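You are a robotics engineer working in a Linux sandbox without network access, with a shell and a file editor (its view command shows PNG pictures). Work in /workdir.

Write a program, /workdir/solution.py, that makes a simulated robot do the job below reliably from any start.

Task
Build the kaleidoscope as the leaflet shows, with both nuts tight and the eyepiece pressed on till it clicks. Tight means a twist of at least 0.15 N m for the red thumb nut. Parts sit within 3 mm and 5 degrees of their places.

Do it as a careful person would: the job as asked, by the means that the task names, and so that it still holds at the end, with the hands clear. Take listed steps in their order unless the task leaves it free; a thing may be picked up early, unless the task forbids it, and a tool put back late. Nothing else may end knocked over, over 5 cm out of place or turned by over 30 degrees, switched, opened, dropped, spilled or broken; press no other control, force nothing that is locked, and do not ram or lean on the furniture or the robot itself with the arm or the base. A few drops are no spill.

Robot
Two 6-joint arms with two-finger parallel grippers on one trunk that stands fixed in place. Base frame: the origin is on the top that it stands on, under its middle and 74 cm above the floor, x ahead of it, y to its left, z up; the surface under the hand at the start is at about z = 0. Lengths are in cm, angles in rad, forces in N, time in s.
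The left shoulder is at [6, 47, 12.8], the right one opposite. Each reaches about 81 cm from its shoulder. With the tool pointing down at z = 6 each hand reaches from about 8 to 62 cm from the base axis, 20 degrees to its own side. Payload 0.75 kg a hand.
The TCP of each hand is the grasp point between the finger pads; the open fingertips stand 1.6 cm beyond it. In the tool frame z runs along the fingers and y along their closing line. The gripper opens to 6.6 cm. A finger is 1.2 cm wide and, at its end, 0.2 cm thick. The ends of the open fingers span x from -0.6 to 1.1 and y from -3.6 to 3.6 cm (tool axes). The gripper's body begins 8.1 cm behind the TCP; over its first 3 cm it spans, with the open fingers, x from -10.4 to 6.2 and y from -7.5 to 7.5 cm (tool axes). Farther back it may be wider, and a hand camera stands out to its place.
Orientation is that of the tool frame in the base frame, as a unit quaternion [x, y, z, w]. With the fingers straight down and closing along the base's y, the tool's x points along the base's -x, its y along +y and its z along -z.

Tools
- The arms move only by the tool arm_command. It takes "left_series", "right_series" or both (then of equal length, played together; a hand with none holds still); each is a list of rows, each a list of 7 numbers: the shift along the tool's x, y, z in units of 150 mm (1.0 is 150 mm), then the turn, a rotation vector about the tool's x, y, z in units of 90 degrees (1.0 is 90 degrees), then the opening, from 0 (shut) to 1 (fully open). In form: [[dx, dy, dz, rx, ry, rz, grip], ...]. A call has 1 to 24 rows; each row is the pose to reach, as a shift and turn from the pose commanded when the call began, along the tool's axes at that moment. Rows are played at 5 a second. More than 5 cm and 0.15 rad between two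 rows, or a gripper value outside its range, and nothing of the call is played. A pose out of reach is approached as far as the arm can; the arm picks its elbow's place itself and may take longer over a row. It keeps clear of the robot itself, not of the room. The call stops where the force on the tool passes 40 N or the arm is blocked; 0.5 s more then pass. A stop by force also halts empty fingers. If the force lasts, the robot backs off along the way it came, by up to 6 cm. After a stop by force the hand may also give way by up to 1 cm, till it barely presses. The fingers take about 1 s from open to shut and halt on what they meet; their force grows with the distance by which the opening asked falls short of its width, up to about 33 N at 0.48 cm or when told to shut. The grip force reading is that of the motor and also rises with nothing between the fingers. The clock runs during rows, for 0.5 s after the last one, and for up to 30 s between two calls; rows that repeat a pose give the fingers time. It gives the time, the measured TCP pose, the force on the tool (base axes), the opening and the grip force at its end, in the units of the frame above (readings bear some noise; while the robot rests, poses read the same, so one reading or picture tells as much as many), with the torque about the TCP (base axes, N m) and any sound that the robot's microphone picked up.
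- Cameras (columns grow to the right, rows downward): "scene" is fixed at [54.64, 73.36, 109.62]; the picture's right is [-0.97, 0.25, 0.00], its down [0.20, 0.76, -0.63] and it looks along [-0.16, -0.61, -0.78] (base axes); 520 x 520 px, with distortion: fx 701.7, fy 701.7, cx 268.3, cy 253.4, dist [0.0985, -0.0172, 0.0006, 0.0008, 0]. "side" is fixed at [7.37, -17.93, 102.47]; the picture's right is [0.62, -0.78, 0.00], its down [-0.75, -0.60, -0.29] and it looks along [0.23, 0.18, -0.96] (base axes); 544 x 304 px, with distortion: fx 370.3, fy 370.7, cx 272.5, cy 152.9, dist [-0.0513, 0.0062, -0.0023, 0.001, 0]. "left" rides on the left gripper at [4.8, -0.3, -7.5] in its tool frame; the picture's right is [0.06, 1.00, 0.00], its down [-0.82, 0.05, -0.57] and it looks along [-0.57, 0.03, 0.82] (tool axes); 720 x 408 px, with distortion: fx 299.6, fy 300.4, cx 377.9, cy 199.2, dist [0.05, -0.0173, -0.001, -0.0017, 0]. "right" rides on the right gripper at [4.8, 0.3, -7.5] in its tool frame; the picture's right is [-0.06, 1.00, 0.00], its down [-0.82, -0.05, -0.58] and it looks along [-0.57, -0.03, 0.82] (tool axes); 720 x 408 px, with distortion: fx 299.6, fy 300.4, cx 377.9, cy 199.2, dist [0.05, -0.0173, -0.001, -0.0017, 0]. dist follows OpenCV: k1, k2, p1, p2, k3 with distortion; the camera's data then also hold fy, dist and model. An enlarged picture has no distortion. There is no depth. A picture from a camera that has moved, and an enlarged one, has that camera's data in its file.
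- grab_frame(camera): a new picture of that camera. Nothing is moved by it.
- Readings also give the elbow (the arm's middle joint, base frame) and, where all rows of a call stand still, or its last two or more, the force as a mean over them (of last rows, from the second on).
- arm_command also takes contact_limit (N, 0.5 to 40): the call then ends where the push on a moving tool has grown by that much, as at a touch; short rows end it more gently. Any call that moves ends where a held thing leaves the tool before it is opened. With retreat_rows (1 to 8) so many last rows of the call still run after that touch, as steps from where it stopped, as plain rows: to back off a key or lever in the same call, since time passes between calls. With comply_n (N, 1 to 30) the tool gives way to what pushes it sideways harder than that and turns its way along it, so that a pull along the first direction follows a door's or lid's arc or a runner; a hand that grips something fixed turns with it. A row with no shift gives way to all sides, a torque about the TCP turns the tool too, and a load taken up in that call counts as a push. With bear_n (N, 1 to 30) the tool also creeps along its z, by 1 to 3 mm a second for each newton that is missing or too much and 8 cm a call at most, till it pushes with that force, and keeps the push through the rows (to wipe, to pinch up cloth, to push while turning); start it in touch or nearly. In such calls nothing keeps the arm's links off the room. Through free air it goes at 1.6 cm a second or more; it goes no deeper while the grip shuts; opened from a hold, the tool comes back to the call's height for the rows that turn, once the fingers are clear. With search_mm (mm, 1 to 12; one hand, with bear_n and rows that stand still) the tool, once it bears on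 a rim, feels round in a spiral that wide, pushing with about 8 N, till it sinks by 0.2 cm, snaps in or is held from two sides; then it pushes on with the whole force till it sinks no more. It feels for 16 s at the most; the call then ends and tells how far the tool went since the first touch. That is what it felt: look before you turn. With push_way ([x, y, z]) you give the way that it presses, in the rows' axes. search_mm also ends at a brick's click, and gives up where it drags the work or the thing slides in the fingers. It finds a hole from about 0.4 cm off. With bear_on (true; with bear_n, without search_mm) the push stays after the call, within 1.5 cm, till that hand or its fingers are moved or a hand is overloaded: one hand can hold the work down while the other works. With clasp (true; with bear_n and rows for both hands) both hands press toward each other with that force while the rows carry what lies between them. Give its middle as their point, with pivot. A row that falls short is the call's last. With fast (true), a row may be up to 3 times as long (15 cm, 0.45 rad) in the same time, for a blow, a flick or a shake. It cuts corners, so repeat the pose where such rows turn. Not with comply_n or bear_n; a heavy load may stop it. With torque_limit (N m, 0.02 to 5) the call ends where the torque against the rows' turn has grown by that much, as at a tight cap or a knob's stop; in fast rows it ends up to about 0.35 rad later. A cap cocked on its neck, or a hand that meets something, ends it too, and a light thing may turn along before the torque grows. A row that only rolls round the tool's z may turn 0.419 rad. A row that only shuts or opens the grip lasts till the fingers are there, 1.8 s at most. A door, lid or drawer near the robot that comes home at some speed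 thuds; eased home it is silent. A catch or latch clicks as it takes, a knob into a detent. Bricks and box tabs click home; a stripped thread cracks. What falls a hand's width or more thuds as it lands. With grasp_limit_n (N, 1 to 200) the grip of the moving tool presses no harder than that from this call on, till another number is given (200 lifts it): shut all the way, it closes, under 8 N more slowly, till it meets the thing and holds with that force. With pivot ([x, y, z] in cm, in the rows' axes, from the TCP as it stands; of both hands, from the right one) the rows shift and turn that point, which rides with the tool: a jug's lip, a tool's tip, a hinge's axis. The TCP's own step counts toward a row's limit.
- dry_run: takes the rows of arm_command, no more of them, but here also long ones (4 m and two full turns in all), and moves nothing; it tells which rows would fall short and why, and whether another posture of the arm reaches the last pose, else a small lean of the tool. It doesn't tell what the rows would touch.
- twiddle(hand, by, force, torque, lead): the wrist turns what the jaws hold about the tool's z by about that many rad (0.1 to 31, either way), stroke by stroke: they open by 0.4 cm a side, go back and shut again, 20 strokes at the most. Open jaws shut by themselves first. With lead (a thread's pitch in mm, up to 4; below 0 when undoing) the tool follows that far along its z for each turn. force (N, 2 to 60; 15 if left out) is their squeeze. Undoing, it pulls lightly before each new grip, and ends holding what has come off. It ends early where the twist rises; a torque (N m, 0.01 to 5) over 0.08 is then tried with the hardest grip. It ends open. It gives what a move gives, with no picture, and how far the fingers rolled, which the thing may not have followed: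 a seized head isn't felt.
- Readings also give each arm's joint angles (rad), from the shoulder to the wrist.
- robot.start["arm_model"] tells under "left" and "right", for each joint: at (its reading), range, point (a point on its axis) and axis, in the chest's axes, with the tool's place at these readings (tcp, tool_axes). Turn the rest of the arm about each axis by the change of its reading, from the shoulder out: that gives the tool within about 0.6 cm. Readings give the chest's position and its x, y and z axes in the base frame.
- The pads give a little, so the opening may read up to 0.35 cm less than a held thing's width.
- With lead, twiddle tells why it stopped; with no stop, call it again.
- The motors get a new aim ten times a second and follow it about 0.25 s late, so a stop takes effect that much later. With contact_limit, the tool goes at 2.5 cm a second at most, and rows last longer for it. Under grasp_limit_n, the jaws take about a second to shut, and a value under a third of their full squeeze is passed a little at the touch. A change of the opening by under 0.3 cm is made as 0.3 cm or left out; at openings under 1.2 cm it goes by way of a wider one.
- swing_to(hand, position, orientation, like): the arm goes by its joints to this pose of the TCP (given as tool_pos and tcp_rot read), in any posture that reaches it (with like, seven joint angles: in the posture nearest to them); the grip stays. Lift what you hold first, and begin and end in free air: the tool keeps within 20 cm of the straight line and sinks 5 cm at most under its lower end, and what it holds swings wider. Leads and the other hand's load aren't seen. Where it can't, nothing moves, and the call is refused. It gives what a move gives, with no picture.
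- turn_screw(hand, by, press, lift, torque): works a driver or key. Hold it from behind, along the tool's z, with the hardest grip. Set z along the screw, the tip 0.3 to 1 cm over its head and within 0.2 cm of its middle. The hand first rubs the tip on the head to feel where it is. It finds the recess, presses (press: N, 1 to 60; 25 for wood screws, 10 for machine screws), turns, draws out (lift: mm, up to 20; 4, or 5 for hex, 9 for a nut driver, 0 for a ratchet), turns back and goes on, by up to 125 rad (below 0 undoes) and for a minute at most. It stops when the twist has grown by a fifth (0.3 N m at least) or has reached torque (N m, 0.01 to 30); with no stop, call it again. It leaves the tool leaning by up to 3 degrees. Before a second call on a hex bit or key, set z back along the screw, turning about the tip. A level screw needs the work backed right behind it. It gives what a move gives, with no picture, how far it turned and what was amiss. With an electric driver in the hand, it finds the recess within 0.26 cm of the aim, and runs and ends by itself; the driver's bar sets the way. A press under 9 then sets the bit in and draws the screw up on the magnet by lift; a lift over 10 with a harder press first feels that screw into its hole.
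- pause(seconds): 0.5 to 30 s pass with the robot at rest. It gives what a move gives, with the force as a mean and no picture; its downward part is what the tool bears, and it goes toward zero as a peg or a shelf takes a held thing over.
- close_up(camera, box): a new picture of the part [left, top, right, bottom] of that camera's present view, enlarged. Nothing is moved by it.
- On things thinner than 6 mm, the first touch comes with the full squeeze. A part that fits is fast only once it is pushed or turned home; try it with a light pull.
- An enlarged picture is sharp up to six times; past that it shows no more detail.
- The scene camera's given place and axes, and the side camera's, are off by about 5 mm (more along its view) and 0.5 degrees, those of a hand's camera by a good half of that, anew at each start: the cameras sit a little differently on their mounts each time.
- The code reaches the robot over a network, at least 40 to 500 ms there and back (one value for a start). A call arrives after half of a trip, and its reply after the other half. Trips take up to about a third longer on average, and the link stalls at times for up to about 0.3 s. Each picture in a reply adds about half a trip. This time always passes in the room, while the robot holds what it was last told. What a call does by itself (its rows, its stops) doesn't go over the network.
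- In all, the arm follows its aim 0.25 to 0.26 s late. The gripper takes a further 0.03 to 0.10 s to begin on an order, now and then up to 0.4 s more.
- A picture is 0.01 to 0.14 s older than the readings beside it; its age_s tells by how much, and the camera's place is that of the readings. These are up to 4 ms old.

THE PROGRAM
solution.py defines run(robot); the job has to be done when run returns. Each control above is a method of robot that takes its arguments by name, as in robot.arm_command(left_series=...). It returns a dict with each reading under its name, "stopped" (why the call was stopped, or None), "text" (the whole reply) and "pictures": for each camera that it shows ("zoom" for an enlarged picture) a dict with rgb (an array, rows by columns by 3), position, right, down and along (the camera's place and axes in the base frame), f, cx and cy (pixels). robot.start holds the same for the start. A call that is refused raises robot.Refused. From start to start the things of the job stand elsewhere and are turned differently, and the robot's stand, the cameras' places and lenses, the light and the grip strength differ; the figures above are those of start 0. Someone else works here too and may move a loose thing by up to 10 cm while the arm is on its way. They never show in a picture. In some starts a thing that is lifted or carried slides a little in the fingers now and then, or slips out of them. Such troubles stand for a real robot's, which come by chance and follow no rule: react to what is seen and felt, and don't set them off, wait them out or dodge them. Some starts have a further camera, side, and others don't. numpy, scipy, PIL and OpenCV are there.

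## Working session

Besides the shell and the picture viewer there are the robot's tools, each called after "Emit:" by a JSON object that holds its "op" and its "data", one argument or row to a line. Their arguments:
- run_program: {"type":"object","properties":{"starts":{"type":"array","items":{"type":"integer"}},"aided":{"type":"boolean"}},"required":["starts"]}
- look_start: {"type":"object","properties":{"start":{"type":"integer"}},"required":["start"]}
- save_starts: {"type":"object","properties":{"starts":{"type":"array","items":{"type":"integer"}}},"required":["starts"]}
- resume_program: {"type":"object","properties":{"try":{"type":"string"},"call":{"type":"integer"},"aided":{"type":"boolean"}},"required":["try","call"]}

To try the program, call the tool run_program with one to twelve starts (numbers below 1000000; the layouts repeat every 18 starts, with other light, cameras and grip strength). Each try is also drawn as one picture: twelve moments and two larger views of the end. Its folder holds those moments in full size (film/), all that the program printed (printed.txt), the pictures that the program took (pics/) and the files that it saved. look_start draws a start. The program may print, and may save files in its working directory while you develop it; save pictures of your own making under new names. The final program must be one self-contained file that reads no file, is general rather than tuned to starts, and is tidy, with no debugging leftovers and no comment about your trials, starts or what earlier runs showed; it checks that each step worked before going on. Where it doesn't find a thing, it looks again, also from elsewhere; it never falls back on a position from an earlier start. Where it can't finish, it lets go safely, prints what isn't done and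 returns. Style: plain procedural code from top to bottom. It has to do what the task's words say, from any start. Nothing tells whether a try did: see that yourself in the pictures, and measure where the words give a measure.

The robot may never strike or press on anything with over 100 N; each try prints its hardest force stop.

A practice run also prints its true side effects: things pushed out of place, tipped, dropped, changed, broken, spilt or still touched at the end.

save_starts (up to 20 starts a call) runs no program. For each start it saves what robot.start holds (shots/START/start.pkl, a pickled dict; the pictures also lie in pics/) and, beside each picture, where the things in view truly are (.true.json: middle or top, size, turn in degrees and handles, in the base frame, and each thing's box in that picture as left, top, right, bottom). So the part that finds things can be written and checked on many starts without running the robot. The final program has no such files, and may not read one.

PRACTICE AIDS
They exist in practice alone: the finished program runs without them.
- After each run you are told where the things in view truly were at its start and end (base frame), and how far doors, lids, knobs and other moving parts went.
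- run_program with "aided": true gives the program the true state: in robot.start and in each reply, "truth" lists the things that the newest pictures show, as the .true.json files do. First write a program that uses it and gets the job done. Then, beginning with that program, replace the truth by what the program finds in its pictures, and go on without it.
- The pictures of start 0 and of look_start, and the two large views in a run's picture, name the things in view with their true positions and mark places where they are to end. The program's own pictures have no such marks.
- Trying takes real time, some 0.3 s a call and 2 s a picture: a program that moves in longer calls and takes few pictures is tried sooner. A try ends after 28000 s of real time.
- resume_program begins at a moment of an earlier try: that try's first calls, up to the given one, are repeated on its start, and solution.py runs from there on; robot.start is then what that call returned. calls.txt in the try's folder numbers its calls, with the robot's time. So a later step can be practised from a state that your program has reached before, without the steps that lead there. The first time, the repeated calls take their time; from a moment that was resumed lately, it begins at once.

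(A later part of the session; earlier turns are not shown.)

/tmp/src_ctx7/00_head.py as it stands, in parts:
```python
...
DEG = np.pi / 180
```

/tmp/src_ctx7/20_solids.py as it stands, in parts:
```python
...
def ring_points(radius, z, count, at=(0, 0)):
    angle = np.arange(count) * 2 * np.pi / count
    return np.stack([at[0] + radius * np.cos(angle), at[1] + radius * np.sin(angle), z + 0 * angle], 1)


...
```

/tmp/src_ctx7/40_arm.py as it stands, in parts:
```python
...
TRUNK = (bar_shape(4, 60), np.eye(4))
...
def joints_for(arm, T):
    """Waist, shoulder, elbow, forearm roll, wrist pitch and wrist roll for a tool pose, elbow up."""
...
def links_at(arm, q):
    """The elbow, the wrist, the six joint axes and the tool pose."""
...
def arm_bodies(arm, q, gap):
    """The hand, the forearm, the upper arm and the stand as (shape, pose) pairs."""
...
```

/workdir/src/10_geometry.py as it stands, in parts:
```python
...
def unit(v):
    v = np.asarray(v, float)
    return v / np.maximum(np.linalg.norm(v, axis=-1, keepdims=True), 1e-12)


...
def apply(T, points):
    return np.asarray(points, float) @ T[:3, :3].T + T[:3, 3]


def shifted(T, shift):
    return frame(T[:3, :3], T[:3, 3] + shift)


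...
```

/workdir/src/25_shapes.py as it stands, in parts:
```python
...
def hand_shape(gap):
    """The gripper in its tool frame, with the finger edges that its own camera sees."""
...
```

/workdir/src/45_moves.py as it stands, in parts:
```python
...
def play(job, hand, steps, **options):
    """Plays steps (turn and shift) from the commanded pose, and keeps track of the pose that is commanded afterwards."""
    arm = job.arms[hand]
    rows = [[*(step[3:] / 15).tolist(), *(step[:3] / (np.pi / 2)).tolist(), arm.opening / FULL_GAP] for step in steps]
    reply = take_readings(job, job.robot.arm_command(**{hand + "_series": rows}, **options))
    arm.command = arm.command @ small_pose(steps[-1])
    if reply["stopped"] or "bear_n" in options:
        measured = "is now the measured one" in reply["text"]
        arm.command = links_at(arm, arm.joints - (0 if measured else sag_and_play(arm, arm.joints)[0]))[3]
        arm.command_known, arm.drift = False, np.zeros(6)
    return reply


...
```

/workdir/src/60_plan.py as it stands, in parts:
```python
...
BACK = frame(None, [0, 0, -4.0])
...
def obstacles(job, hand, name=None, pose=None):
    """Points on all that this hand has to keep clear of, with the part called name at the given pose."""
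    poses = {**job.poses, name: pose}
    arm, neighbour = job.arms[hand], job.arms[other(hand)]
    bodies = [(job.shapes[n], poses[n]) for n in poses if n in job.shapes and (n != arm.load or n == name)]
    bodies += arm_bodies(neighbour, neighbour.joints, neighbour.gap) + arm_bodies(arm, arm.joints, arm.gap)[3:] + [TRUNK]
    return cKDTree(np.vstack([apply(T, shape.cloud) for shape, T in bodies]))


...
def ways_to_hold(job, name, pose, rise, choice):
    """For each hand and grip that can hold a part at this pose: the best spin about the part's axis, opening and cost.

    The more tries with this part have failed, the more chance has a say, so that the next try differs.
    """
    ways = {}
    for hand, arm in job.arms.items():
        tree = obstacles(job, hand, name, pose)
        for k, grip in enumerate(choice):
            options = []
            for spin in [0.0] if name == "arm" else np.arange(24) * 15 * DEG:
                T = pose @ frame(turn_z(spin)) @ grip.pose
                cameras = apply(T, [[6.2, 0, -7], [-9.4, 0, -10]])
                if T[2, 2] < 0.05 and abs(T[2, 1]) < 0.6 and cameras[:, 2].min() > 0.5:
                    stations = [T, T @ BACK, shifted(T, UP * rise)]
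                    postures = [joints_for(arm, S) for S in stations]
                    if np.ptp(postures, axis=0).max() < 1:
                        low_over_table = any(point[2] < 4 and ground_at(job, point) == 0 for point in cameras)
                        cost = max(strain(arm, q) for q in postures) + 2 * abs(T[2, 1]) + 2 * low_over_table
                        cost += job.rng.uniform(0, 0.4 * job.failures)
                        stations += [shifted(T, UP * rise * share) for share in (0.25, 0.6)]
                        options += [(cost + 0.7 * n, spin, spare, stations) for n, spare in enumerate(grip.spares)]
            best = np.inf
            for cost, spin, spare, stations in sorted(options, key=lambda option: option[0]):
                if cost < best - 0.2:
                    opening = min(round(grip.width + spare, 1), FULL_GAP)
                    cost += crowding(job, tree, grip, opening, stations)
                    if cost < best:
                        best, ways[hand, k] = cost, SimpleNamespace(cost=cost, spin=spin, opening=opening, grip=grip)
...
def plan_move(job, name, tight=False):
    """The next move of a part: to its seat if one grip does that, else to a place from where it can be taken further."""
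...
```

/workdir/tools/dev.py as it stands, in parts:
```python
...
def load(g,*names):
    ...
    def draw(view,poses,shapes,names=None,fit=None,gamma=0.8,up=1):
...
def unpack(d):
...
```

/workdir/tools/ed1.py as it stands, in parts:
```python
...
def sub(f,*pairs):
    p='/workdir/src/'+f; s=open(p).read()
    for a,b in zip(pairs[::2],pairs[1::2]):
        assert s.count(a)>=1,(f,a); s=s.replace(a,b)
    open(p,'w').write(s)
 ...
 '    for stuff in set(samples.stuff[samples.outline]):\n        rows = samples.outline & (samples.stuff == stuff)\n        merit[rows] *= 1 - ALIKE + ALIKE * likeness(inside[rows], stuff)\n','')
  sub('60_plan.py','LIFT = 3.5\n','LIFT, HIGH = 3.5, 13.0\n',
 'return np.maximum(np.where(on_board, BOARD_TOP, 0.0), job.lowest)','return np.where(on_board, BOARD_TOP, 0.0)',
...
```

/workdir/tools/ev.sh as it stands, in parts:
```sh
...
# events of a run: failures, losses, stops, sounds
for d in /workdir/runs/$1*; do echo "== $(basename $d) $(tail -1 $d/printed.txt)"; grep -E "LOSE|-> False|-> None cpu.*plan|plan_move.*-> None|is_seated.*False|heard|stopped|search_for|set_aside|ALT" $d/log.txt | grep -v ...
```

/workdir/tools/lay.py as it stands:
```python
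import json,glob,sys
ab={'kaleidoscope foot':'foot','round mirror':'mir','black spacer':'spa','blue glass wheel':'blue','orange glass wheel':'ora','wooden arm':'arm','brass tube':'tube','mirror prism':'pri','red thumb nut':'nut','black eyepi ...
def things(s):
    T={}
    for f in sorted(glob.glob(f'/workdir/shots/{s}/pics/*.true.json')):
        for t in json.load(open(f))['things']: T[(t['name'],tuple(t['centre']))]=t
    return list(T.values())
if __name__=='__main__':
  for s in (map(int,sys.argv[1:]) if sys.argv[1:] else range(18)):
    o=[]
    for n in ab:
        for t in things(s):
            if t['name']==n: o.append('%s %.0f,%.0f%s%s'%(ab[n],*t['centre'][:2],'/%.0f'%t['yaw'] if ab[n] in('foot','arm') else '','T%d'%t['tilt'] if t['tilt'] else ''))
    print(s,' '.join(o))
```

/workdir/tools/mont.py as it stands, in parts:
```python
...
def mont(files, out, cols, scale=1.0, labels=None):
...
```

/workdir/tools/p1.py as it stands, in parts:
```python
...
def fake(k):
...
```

Emit:
{"op": "run_program", "data": {
  "starts": [3,8,13],
  "aided": true
}}

```text
start 3: the program ran to its end; ended at 231 s after 108 calls; force stops 0; side effects: none; picture: runs/023_start3/film.png
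truly, at the start (base frame, cm): kaleidoscope foot middle [36.0, -9.6, 6.8], turned -90.0 degrees; round mirror middle [23.6, 19.4, 2.0], turned -46.0 degrees; black spacer middle [25.2, 13.8, 1.9], turned -113.0 degrees; blue glass wheel middle [38.6, 9.4, 2.0], turned -90.0 degrees; orange glass wheel middle [29.9, -28.6, 2.0], turned -90.0 degrees; wooden arm middle [47.1, -18.3, 1.7], turned 92.0 degrees; brass tube middle [36.2, -39.4, 6.4], turned 27.0 degrees; mirror prism middle [47.5, -1.7, 6.9], turned -90.0 degrees; red thumb nut middle [27.1, 8.0, 1.9], turned -136.0 degrees; red thumb nut middle [44.5, -34.2, 1.9], turned -148.0 degrees; black eyepiece middle [31.6, 19.1, 2.2], turned 170.0 degrees; kaleidoscope board middle [47.5, -9.7, 1.6], turned -90.0 degrees; blue glass block middle [35.8, 27.7, 1.1], turned -100.0 degrees; blue glass block middle [27.5, 27.8, 1.1], turned 75.0 degrees; white glass block middle [44.8, 28.3, 1.1], turned -105.0 degrees; kaleidoscope leaflet middle [62.2, -9.8, 14.3], turned -90.0 degrees
truly, at the end (base frame, cm): kaleidoscope foot middle [36.0, -9.6, 6.8], turned -90.0 degrees; round mirror middle [23.6, 19.4, 2.0], turned -46.0 degrees; black spacer middle [25.2, 13.8, 1.9], turned -113.0 degrees; blue glass wheel middle [38.6, 9.4, 2.0], turned -90.0 degrees; orange glass wheel middle [29.9, -28.6, 2.0], turned -90.0 degrees; wooden arm middle [47.1, -18.3, 1.7], turned 92.0 degrees; brass tube middle [36.2, -39.4, 6.4], turned 27.0 degrees; mirror prism middle [47.5, -1.7, 6.9], turned -90.0 degrees; red thumb nut middle [27.1, 8.0, 1.9], turned -136.0 degrees; red thumb nut middle [14.3, -6.0, 0.9], turned -48.0 degrees; black eyepiece middle [31.6, 19.1, 2.2], turned 170.0 degrees; blue glass block middle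 [27.5, 27.8, 1.1], turned 75.0 degrees; blue glass block middle [35.8, 27.7, 1.1], turned -100.0 degrees; white glass block middle [44.8, 28.3, 1.1], turned -105.0 degrees; blue glass block middle [35.6, 38.5, 1.1], turned -30.0 degrees; green glass block middle [27.2, 39.3, 1.1], turned -15.0 degrees

start 8: the program ran to its end; ended at 223 s after 102 calls; force stops 0; side effects: none; picture: runs/023_start8/film.png
truly, at the start (base frame, cm): kaleidoscope foot middle [36.0, -9.0, 6.8], turned -90.0 degrees; round mirror middle [27.5, -23.3, 2.0], turned 71.0 degrees; black spacer middle [30.2, 21.9, 0.9], turned -85.0 degrees; blue glass wheel middle [38.5, 10.0, 2.0], turned -90.0 degrees; orange glass wheel middle [30.5, -38.7, 2.0], turned 12.0 degrees; wooden arm middle [47.0, -22.0, 1.7], turned -90.0 degrees; brass tube middle [44.5, -51.1, 2.0], turned -165.0 degrees; mirror prism middle [47.5, -1.0, 6.9], turned -90.0 degrees; red thumb nut middle [40.4, 20.8, 1.9], turned 23.0 degrees; red thumb nut middle [38.6, -25.5, 1.9], turned 8.0 degrees; black eyepiece middle [48.0, 16.5, 2.2], turned -90.0 degrees; kaleidoscope board middle [47.5, -9.0, 1.6], turned -90.0 degrees; blue glass block middle [35.8, 27.7, 1.1], turned -100.0 degrees; blue glass block middle [27.5, 27.8, 1.1], turned 75.0 degrees; white glass block middle [44.8, 28.3, 1.1], turned -105.0 degrees; kaleidoscope leaflet middle [62.2, -9.0, 14.3], turned -90.0 degrees
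truly, at the end (base frame, cm): kaleidoscope foot middle [36.0, -9.0, 6.8], turned -90.0 degrees; round mirror middle [27.5, -23.3, 2.0], turned 71.0 degrees; black spacer middle [33.2, 24.6, 0.9], turned 84.0 degrees; blue glass wheel middle [38.5, 10.0, 2.0], turned -90.0 degrees; orange glass wheel middle [30.5, -38.7, 2.0], turned 12.0 degrees; wooden arm middle [47.0, -22.0, 1.7], turned -90.0 degrees; brass tube middle [44.5, -51.1, 2.0], turned -165.0 degrees; mirror prism middle [47.5, -1.0, 6.9], turned -90.0 degrees; red thumb nut middle [40.4, 20.8, 1.9], turned 23.0 degrees; red thumb nut middle [38.6, -25.5, 1.9], turned 8.0 degrees; black eyepiece middle [48.0, 16.5, 2.2], turned -90.0 degrees; blue glass block middle [27.5, 27.8, 1.1], turned 75.0 degrees; blue glass block middle [35.8, 27.7, 1.1], turned -100.0 degrees; white glass block middle [44.8, 28.3, 1.1], turned -105.0 degrees; green glass block middle [27.2, 39.3, 1.1], turned -15.0 degrees; blue glass block middle [35.6, 38.5, 1.1], turned -30.0 degrees

start 13: the program ran to its end; ended at 289 s after 134 calls; force stops 0; side effects: none; picture: runs/023_start13/film.png
truly, at the start (base frame, cm): kaleidoscope foot middle [31.0, 1.0, 6.8], turned -90.0 degrees; round mirror middle [42.8, -0.2, 2.0], turned 73.0 degrees; black spacer middle [18.1, 14.2, 1.9], turned 45.0 degrees; blue glass wheel middle [33.5, 20.0, 2.0], turned -90.0 degrees; orange glass wheel middle [25.0, -18.0, 2.0], turned -90.0 degrees; wooden arm middle [42.0, -12.0, 1.7], turned -90.0 degrees; brass tube middle [24.4, -40.2, 2.0], turned -9.0 degrees; mirror prism middle [42.5, 9.0, 6.9], turned -90.0 degrees; red thumb nut middle [19.5, -7.3, 1.9], turned -150.0 degrees; red thumb nut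 middle [15.4, 8.5, 1.2], turned -89.0 degrees; black eyepiece middle [43.2, 29.5, 2.2], turned -86.0 degrees; kaleidoscope board middle [42.5, 1.0, 1.6], turned -90.0 degrees; kaleidoscope leaflet middle [57.2, 1.0, 14.3], turned -90.0 degrees; blue glass block middle [30.8, 37.7, 1.1], turned -100.0 degrees; blue glass block middle [22.5, 37.8, 1.1], turned 75.0 degrees; white glass block middle [39.8, 38.3, 1.1], turned -105.0 degrees
truly, at the end (base frame, cm): kaleidoscope foot middle [31.0, 1.0, 6.8], turned -90.0 degrees; round mirror middle [42.8, -0.2, 2.0], turned 73.0 degrees; black spacer middle [18.1, 14.2, 1.9], turned 45.0 degrees; blue glass wheel middle [33.5, 20.0, 2.0], turned -90.0 degrees; orange glass wheel middle [25.0, -18.0, 2.0], turned -90.0 degrees; wooden arm middle [42.0, -12.0, 1.7], turned -90.0 degrees; brass tube middle [24.4, -40.9, 2.1], turned -8.0 degrees; mirror prism middle [42.5, 9.0, 6.9], turned -90.0 degrees; red thumb nut middle [19.5, -7.3, 1.9], turned -150.0 degrees; red thumb nut middle [15.4, 8.5, 1.2], turned -89.0 degrees; black eyepiece middle [43.2, 29.5, 2.2], turned -86.0 degrees; blue glass block middle [22.5, 37.8, 1.1], turned 75.0 degrees; blue glass block middle [30.8, 37.7, 1.1], turned -100.0 degrees; teal t-shirt middle [12.3, -72.0, 3.0], its own corners (two of the hem, then the upper outer ends) [[4.6, -69.9, 0.2], [11.2, -74.9, 0.5], [11.1, -80.6, 0.1], [6.8, -63.1, 0.1]], the middle of its top edge [22.2, -74.5, 0.9], 18% lying open; white glass block middle [39.8, 38.3, 1.1], turned -105.0 degrees; blue glass block middle [30.6, 48.5, 1.1], turned -30.0 degrees
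```

```bash
cd /workdir && for k in 3 8 13; do echo == $k; sed -n '/plan_move/,$p' runs/023_start$k/log.txt | sed 's/ cpu.*//; s/  */ /g; s/the commanded pose is now the measured one//; s/arm_command//' | cut -c1-190 | head -34; done
```

```text
== 3
 199 #92 plan_move post nut True -> right lean 0 cost 8.3 open 2.7 place (array([14., -6., 0.]), 0)
 199 #92 plan_move post nut -> right lean 0 cost 8.3 open 2.7 place (array([14., -6., 0.]), 0)
 199 #92 grip [-0.05 -0. 2.95]
 214 #95 sight d5 right 1 post nut 0.84/14 mm[-0.5 -0.5 0.3] deg[-0.4 -0.2 0. ]
 216 #96 settle True 1 [-0.1 -0.6 -0.2]
 217 #97 settle True 1 [ 0. 0.1 -0.1]
 220 #99 pick_up post nut right lean 0 cost 8.3 open 2.7 place (array([14., -6., 0.]), 0) -> True
 220 #100 sight d6 right 1 post nut 0.79/12 mm[ 0.1 -0.2 -1.3] deg[-0.1 0.4 -0. ]
 220 #101 truth ([44.5, -34.2, 5.3], -148.0, 0, [4.4, 6.2])
 226 #103 sight d7 right 1 post nut 0.80/12 mm[ 0.5 0. -0.1] deg[-0.4 -0.3 0. ]
 228 #105 glide err mm [0.7 0.5 1.8] over seat -11.59 F [0.7, -1.7, 9.0] T [-0.22, 0.07, 0.06] gap 2.22
 231 #107 put_down right post nut [14. -6. 0.] 3.2 -> None
 231 #108 truth ([14.3, -6.0, 0.9], -48.0, 0, [0.0, 1.8])
== 8
 181 #79 plan_move spacer -> left lean 15 cost 2.2 open 3.5 place None
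 181 #79 grip [0.67 0. 1.96]
 186 #81 sight d4 left 1 spacer 0.90/10 mm[-0.1 -0.5 0.4] deg[ 0.6 -1.1 0. ]
 188 #82 settle True 1 [-0.6 -0.2 0.2]
 191 #84 pick_up spacer left lean 15 cost 2.2 open 3.5 place None -> True
 193 #86 sight d5 left 1 spacer 0.88/10 mm[-0.3 0.4 0.4] deg[0.7 1.1 0.1]
 196 #88 glide err mm [-0.3 1.1 6.4] over seat -3.01 F [-4.4, 6.0, 16.7] T [0.2, 0.11, -0.05] gap 1.66
 199 #90 put_down left spacer [29.35 22.23 0.1 ] 3.5 -> None
 202 #92 plan_move spacer -> left lean 15 cost 2.6 open 3.5 place None
 202 #92 grip [-0.1 0. 2.17]
 210 #95 sight d6 left 1 UNSEEN spacer 0.25/11 mm[ 9. 2.5 -0.1] deg[5.5 0.4 0.1]
 210 #96 LOSE spacer [29.32 22.34 0.1 ] truth ([33.2, 24.6, 0.9], 84.0, 90, [-0.4, 2.2])
 210 #96 pick_up spacer left lean 15 cost 2.6 open 3.5 place None -> False
 219 #99 plan_move spacer -> left lean 30 cost 3.0 open 3.5 place None
 219 #99 grip [0.9 0. 1.75]
 222 #101 sight d7 left 1 UNSEEN spacer 0.09/12 mm[-12.7 -8.6 0. ] deg[ 0.3 0.3 -0. ]
 222 #102 LOSE spacer [29.32 22.34 0.1 ] truth ([33.2, 24.6, 0.9], 84.0, 90, [-0.4, 2.2])
 222 #102 pick_up spacer left lean 30 cost 3.0 open 3.5 place None -> False
== 13
 192 #83 plan_move tube -> right lean 60 cost 2.9 open 5.3 place None
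 192 #83 grip [-0.75 -0. 6.7 ]
 213 #87 sight d4 right 1 tube 0.79/35 mm[ 2.2 -0.9 1.7] deg[-0. -0.1 -0. ]
 220 #92 settle False 5 [-0.8 -2. 4.6]
 220 #92 trail mm[-0.4 -2.3 5.7] dq[-0.9 -1.4 -0.3 -0.9 1.5 0.3] drift[0. 0. 0. 0. 0. 0.] F [0.6, -1.5, 2.7] T [0.1, 0.09, 0.1] gap 5.3
 220 #92 trail mm[-0.6 -2.2 5.6] dq[-0.9 -1.4 -0.3 -0.8 1.5 0.3] drift[-0.3 -0.5 -0.1 -0.3 0.5 0.1] F [0.0, 0.2, 2.0] T [0.04, 0.06, 0.11] gap 5.3
 220 #92 trail mm[-0.6 -2.1 4.8] dq[-0.8 -1.1 -0.3 -0.8 1.4 0.3] drift[-0.6 -1. -0.2 -0.6 1.1 0.2] F [-1.4, -0.4, 1.2] T [0.09, 0.09, 0.12] gap 5.3
 220 #92 trail mm[-0.7 -2. 4.7] dq[-0.8 -1.1 -0.2 -0.8 1.4 0.3] drift[-0.9 -1.4 -0.3 -0.9 1.5 0.3] F [-0.4, -1.4, 1.9] T [0.05, 0.09, 0.1] gap 5.3
 220 #92 trail mm[-0.8 -2. 4.6] dq[-0.8 -1.1 -0.2 -0.8 1.4 0.2] drift[-1.2 -1.5 -0.4 -1.1 1.5 0.4] F [0.2, -0.1, 1.5] T [0.05, 0.08, 0.06] gap 5.3
 220 #96 trail q [-0.32 -0.02 2.49 0.73 0.96 0.81] d5
 224 #98 pick_up tube right lean 60 cost 2.9 open 5.3 place None -> True
 226 #100 sight d6 right 1 tube 0.81/34 mm[ 0. -0.1 -0.6] deg[ 0.5 -0.5 -0.4]
 230 #102 glide err mm [ 0.6 -5.5 10.9] over seat -4.94 F [1.3, -0.7, 1.2] T [0.04, 0.05, 0.04] gap 3.43
 232 #104 put_down right tube [ 25.27 -34.62 2.48] 5.3 -> None
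 243 #107 plan_move tube -> right lean 60 cost 3.6 open 5.3 place None
 243 #107 grip [-0.75 -0. 6.7 ]
 254 #111 sight d7 right 1 tube 0.79/35 mm[ 1.3 -3.2 2.4] deg[-0.3 -0.1 -0. ]
 256 #112 settle False 1 [-0.1 -6.6 11.5]
 256 #112 trail mm[-0.1 -6.6 11.5] dq[-2.4 -2.6 -0.8 -1.7 3.1 -0.1] drift[0. 0. 0. 0. 0. 0.] F [-0.3, -0.6, 2.6] T [0.09, 0.11, 0.1] gap 5.3
 256 #116 trail q [-0.39 -0.04 2.48 0.71 1.01 0.76] d8
 260 #119 LOSE tube [ 25.43 -35.48 2.72] truth ([24.4, -40.9, 2.1], -8.0, 93, [-1.3, 5.5])
 260 #119 pick_up tube right lean 60 cost 3.6 open 5.3 place None -> False
 271 #122 plan_move tube -> right lean 60 cost 3.7 open 5.3 place None
 271 #122 grip [-0.75 -0. 6.7 ]
 282 #126 sight d9 right 1 tube 0.80/36 mm[ 1. -3.1 2.3] deg[-0.3 -0.2 -0. ]
 284 #127 settle False 1 [ 0.5 -5.1 10.9]
 284 #127 trail mm[ 0.5 -5.1 10.9] dq[-1.6 -2.3 -1. -1.7 2.9 0.7] drift[0. 0. 0. 0. 0. 0.] F [1.1, -0.2, 2.2] T [0.06, 0.09, 0.11] gap 5.3
 284 #131 trail q [-0.38 -0.04 2.47 0.7 1. 0.77] d10
 289 #134 LOSE tube [ 25.41 -35.48 2.71] truth ([24.4, -40.9, 2.1], -8.0, 93, [-1.3, 5.5])
 289 #134 pick_up tube right lean 60 cost 3.7 open 5.3 place None -> False
```

```bash
cd /workdir && cat > /tmp/a.py <<'E'
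from p1 import *
job=fake(13); arm=job.arms['right']; print(arm.limits.T, arm.lengths)
ims=[]
for n in (5,8,10):
    d=pickle.load(open(glob.glob('/workdir/runs/023_start13/d%03d_held*'%n)[0],'rb')); T=d['poses']['right']; q=joints_for(arm,T); el,wr=links_at(arm,q)[:2]
    print(n,T[:3,3],'wrist',wr,'elbow',el)
    for k,s in enumerate(hand_shape(5.3).solids):
        c=apply(T,s.corners); r=np.linalg.norm((c-arm.shoulder)[:,:2],axis=1); i=r.argmin(); u=unit(el-arm.shoulder); t=np.clip((c-arm.shoulder)@u,0,30); du=np.linalg.norm(c-arm.shoulder-t[:,None]*u,axis=1)
        if k>3: print('  solid',k,'r %.1f z %.1f'%(r[i],c[i,2]),'upper %.1f'%du.min(),'zmin %.1f'%c[:,2].min())
    if n==8:
        for v in d['views']: ims.append(draw(unpack(v),d['poses'],job.shapes,[]))
mont(ims,'/workdir/view/sv.png',2,1)
E
./py /tmp/a.py
```

```text
[[-3.054 -1.62  -0.161 -3.055 -1.833 -3.054]
 [ 3.054  1.417  2.911  3.054  2.199  3.055]] [30.587 30.005 19.972]
5 [ 24.752 -41.558   3.518] wrist [ 23.624 -52.451  20.22 ] elbow [  5.39  -46.801  43.371]
  solid 4 r 10.6 z 11.3 upper 10.7 zmin 8.9
  solid 5 r 14.6 z 10.8 upper 14.7 zmin 10.8
  solid 6 r 17.1 z 13.0 upper 17.1 zmin 10.6
  solid 7 r 15.8 z 11.9 upper 15.8 zmin 6.7
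8 [ 24.835 -42.673   4.152] wrist [ 23.365 -53.626  20.788] elbow [  4.892 -46.567  43.354]
  solid 4 r 10.7 z 9.3 upper 10.8 zmin 9.3
  solid 5 r 14.6 z 24.1 upper 14.8 zmin 11.3
  solid 6 r 16.9 z 13.5 upper 16.9 zmin 11.2
  solid 7 r 16.1 z 12.4 upper 16.1 zmin 7.2
10 [ 24.863 -42.679   4.161] wrist [ 23.492 -53.541  20.865] elbow [  4.89  -46.574  43.354]
  solid 4 r 10.8 z 9.4 upper 10.9 zmin 9.4
  solid 5 r 14.7 z 24.2 upper 14.9 zmin 11.4
  solid 6 r 17.0 z 13.6 upper 17.0 zmin 11.2
  solid 7 r 16.1 z 12.5 upper 16.1 zmin 7.3
```

```bash
cd /workdir && cat > /tmp/e.py <<'E'
from ed1 import sub
sub('60_plan.py','''    bodies += arm_bodies(neighbour, neighbour.joints, neighbour.gap) + arm_bodies(arm, arm.joints, arm.gap)[3:] + [TRUNK]
    return cKDTree(np.vstack([apply(T, shape.cloud) for shape, T in bodies]))
''','''    bodies += arm_bodies(neighbour, neighbour.joints, neighbour.gap) + [TRUNK]
    round_stand = [ring_points(11.5, z, 45, arm.shoulder[:2]) for z in np.arange(0.5, 24, 1.6)]
    return cKDTree(np.vstack([apply(T, shape.cloud) for shape, T in bodies] + round_stand))
''')
E
./py /tmp/e.py; ./py tools/p1.py 13 5 7 8 15
```

```text
13 4s spacer: l0(1.2); mirror: l15(2.8); blue wheel: l0(1.7); orange wheel: r15(3.2); axle nut: l0(1.5); arm: r0(2.1); post nut: r90(5.9); tube: r60(2.6); prism: l30(1.9); eyepiece: l15(1.6)
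5 4s spacer: l0(1.4); mirror: l0(1.6); blue wheel: l0(1.7); orange wheel: r15(3.1); axle nut: r15(2.4); arm: r0(2.1); post nut: r0(1.3); tube: r60(3.8); prism: l30(1.9); eyepiece: l15(1.8)
7 4s spacer: l15(3.4); mirror: l0(4.2); blue wheel: r30(4.4); orange wheel: r0(1.7); axle nut: l30(2.3); arm: r0(2.4); post nut: l0(1.3); tube: r75(2.9); prism: r30(2.2); eyepiece: l30(2.1)
8 4s spacer: l30(2.9); mirror: r0(1.7); blue wheel: l15(3.2); orange wheel: r0(1.9); axle nut: l15(1.9); arm: r0(2.1); post nut: r0(1.1); tube: r75(3.1); prism: r30(2.1); eyepiece: l45(2.9)
15 4s spacer: l0(1.2); mirror: r15(2.8); blue wheel: l0(1.8); orange wheel: r15(3.1); axle nut: l15(1.7); arm: r0(2.1); post nut: r0(1.2); tube: r60(2.6); prism: l30(1.9); eyepiece: l15(1.7)
```

```bash
cd /workdir && cat > /tmp/a.py <<'E'
from p1 import *
job=fake(13); arm=job.arms['right']
d=pickle.load(open(glob.glob('/workdir/runs/023_start13/d004_*')[0],'rb'))
for n,T in d['after'].items():
    if n in job.shapes: job.poses[n]=T
for dy in (0,-1,-3,-6):
  job.poses['tube']=shifted(d['after']['tube'],[0,dy,0])
  m=plan_move(job,'tube'); T=job.poses['tube']@m.grip
  print(m.hand,np.arccos(-m.grip[2,2])/DEG,m.cost,m.place,min(np.linalg.norm((apply(S,hand_shape(5.3).cloud)-arm.shoulder)[:,:2],axis=1).min() for S in (T,T@BACK)))
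E
./py /tmp/a.py
```

```text
right 59.99999999999999 3.797839965280284 None 12.80773248642562
right 59.99999999999999 3.7205691070040525 None 12.812244210022582
right 59.99999999999999 3.513922807720999 None 13.028884026883084
right 59.99999999999999 3.3762667152091046 None 13.821110854233332
```

```bash
cd /workdir && cat > /tmp/e.py <<'E'
from ed1 import sub
sub('60_plan.py','''            options = []
            for spin in''','''            options, chance = [], job.rng.uniform(0, 0.4 * job.failures)
            for spin in''','''                        cost += job.rng.uniform(0, 0.4 * job.failures)
''','''                        cost += chance + job.rng.uniform(0, 0.4 * job.failures)
''')
E
./py /tmp/e.py; tools/x.sh exp/h3.py
```

```text
built 2054
```

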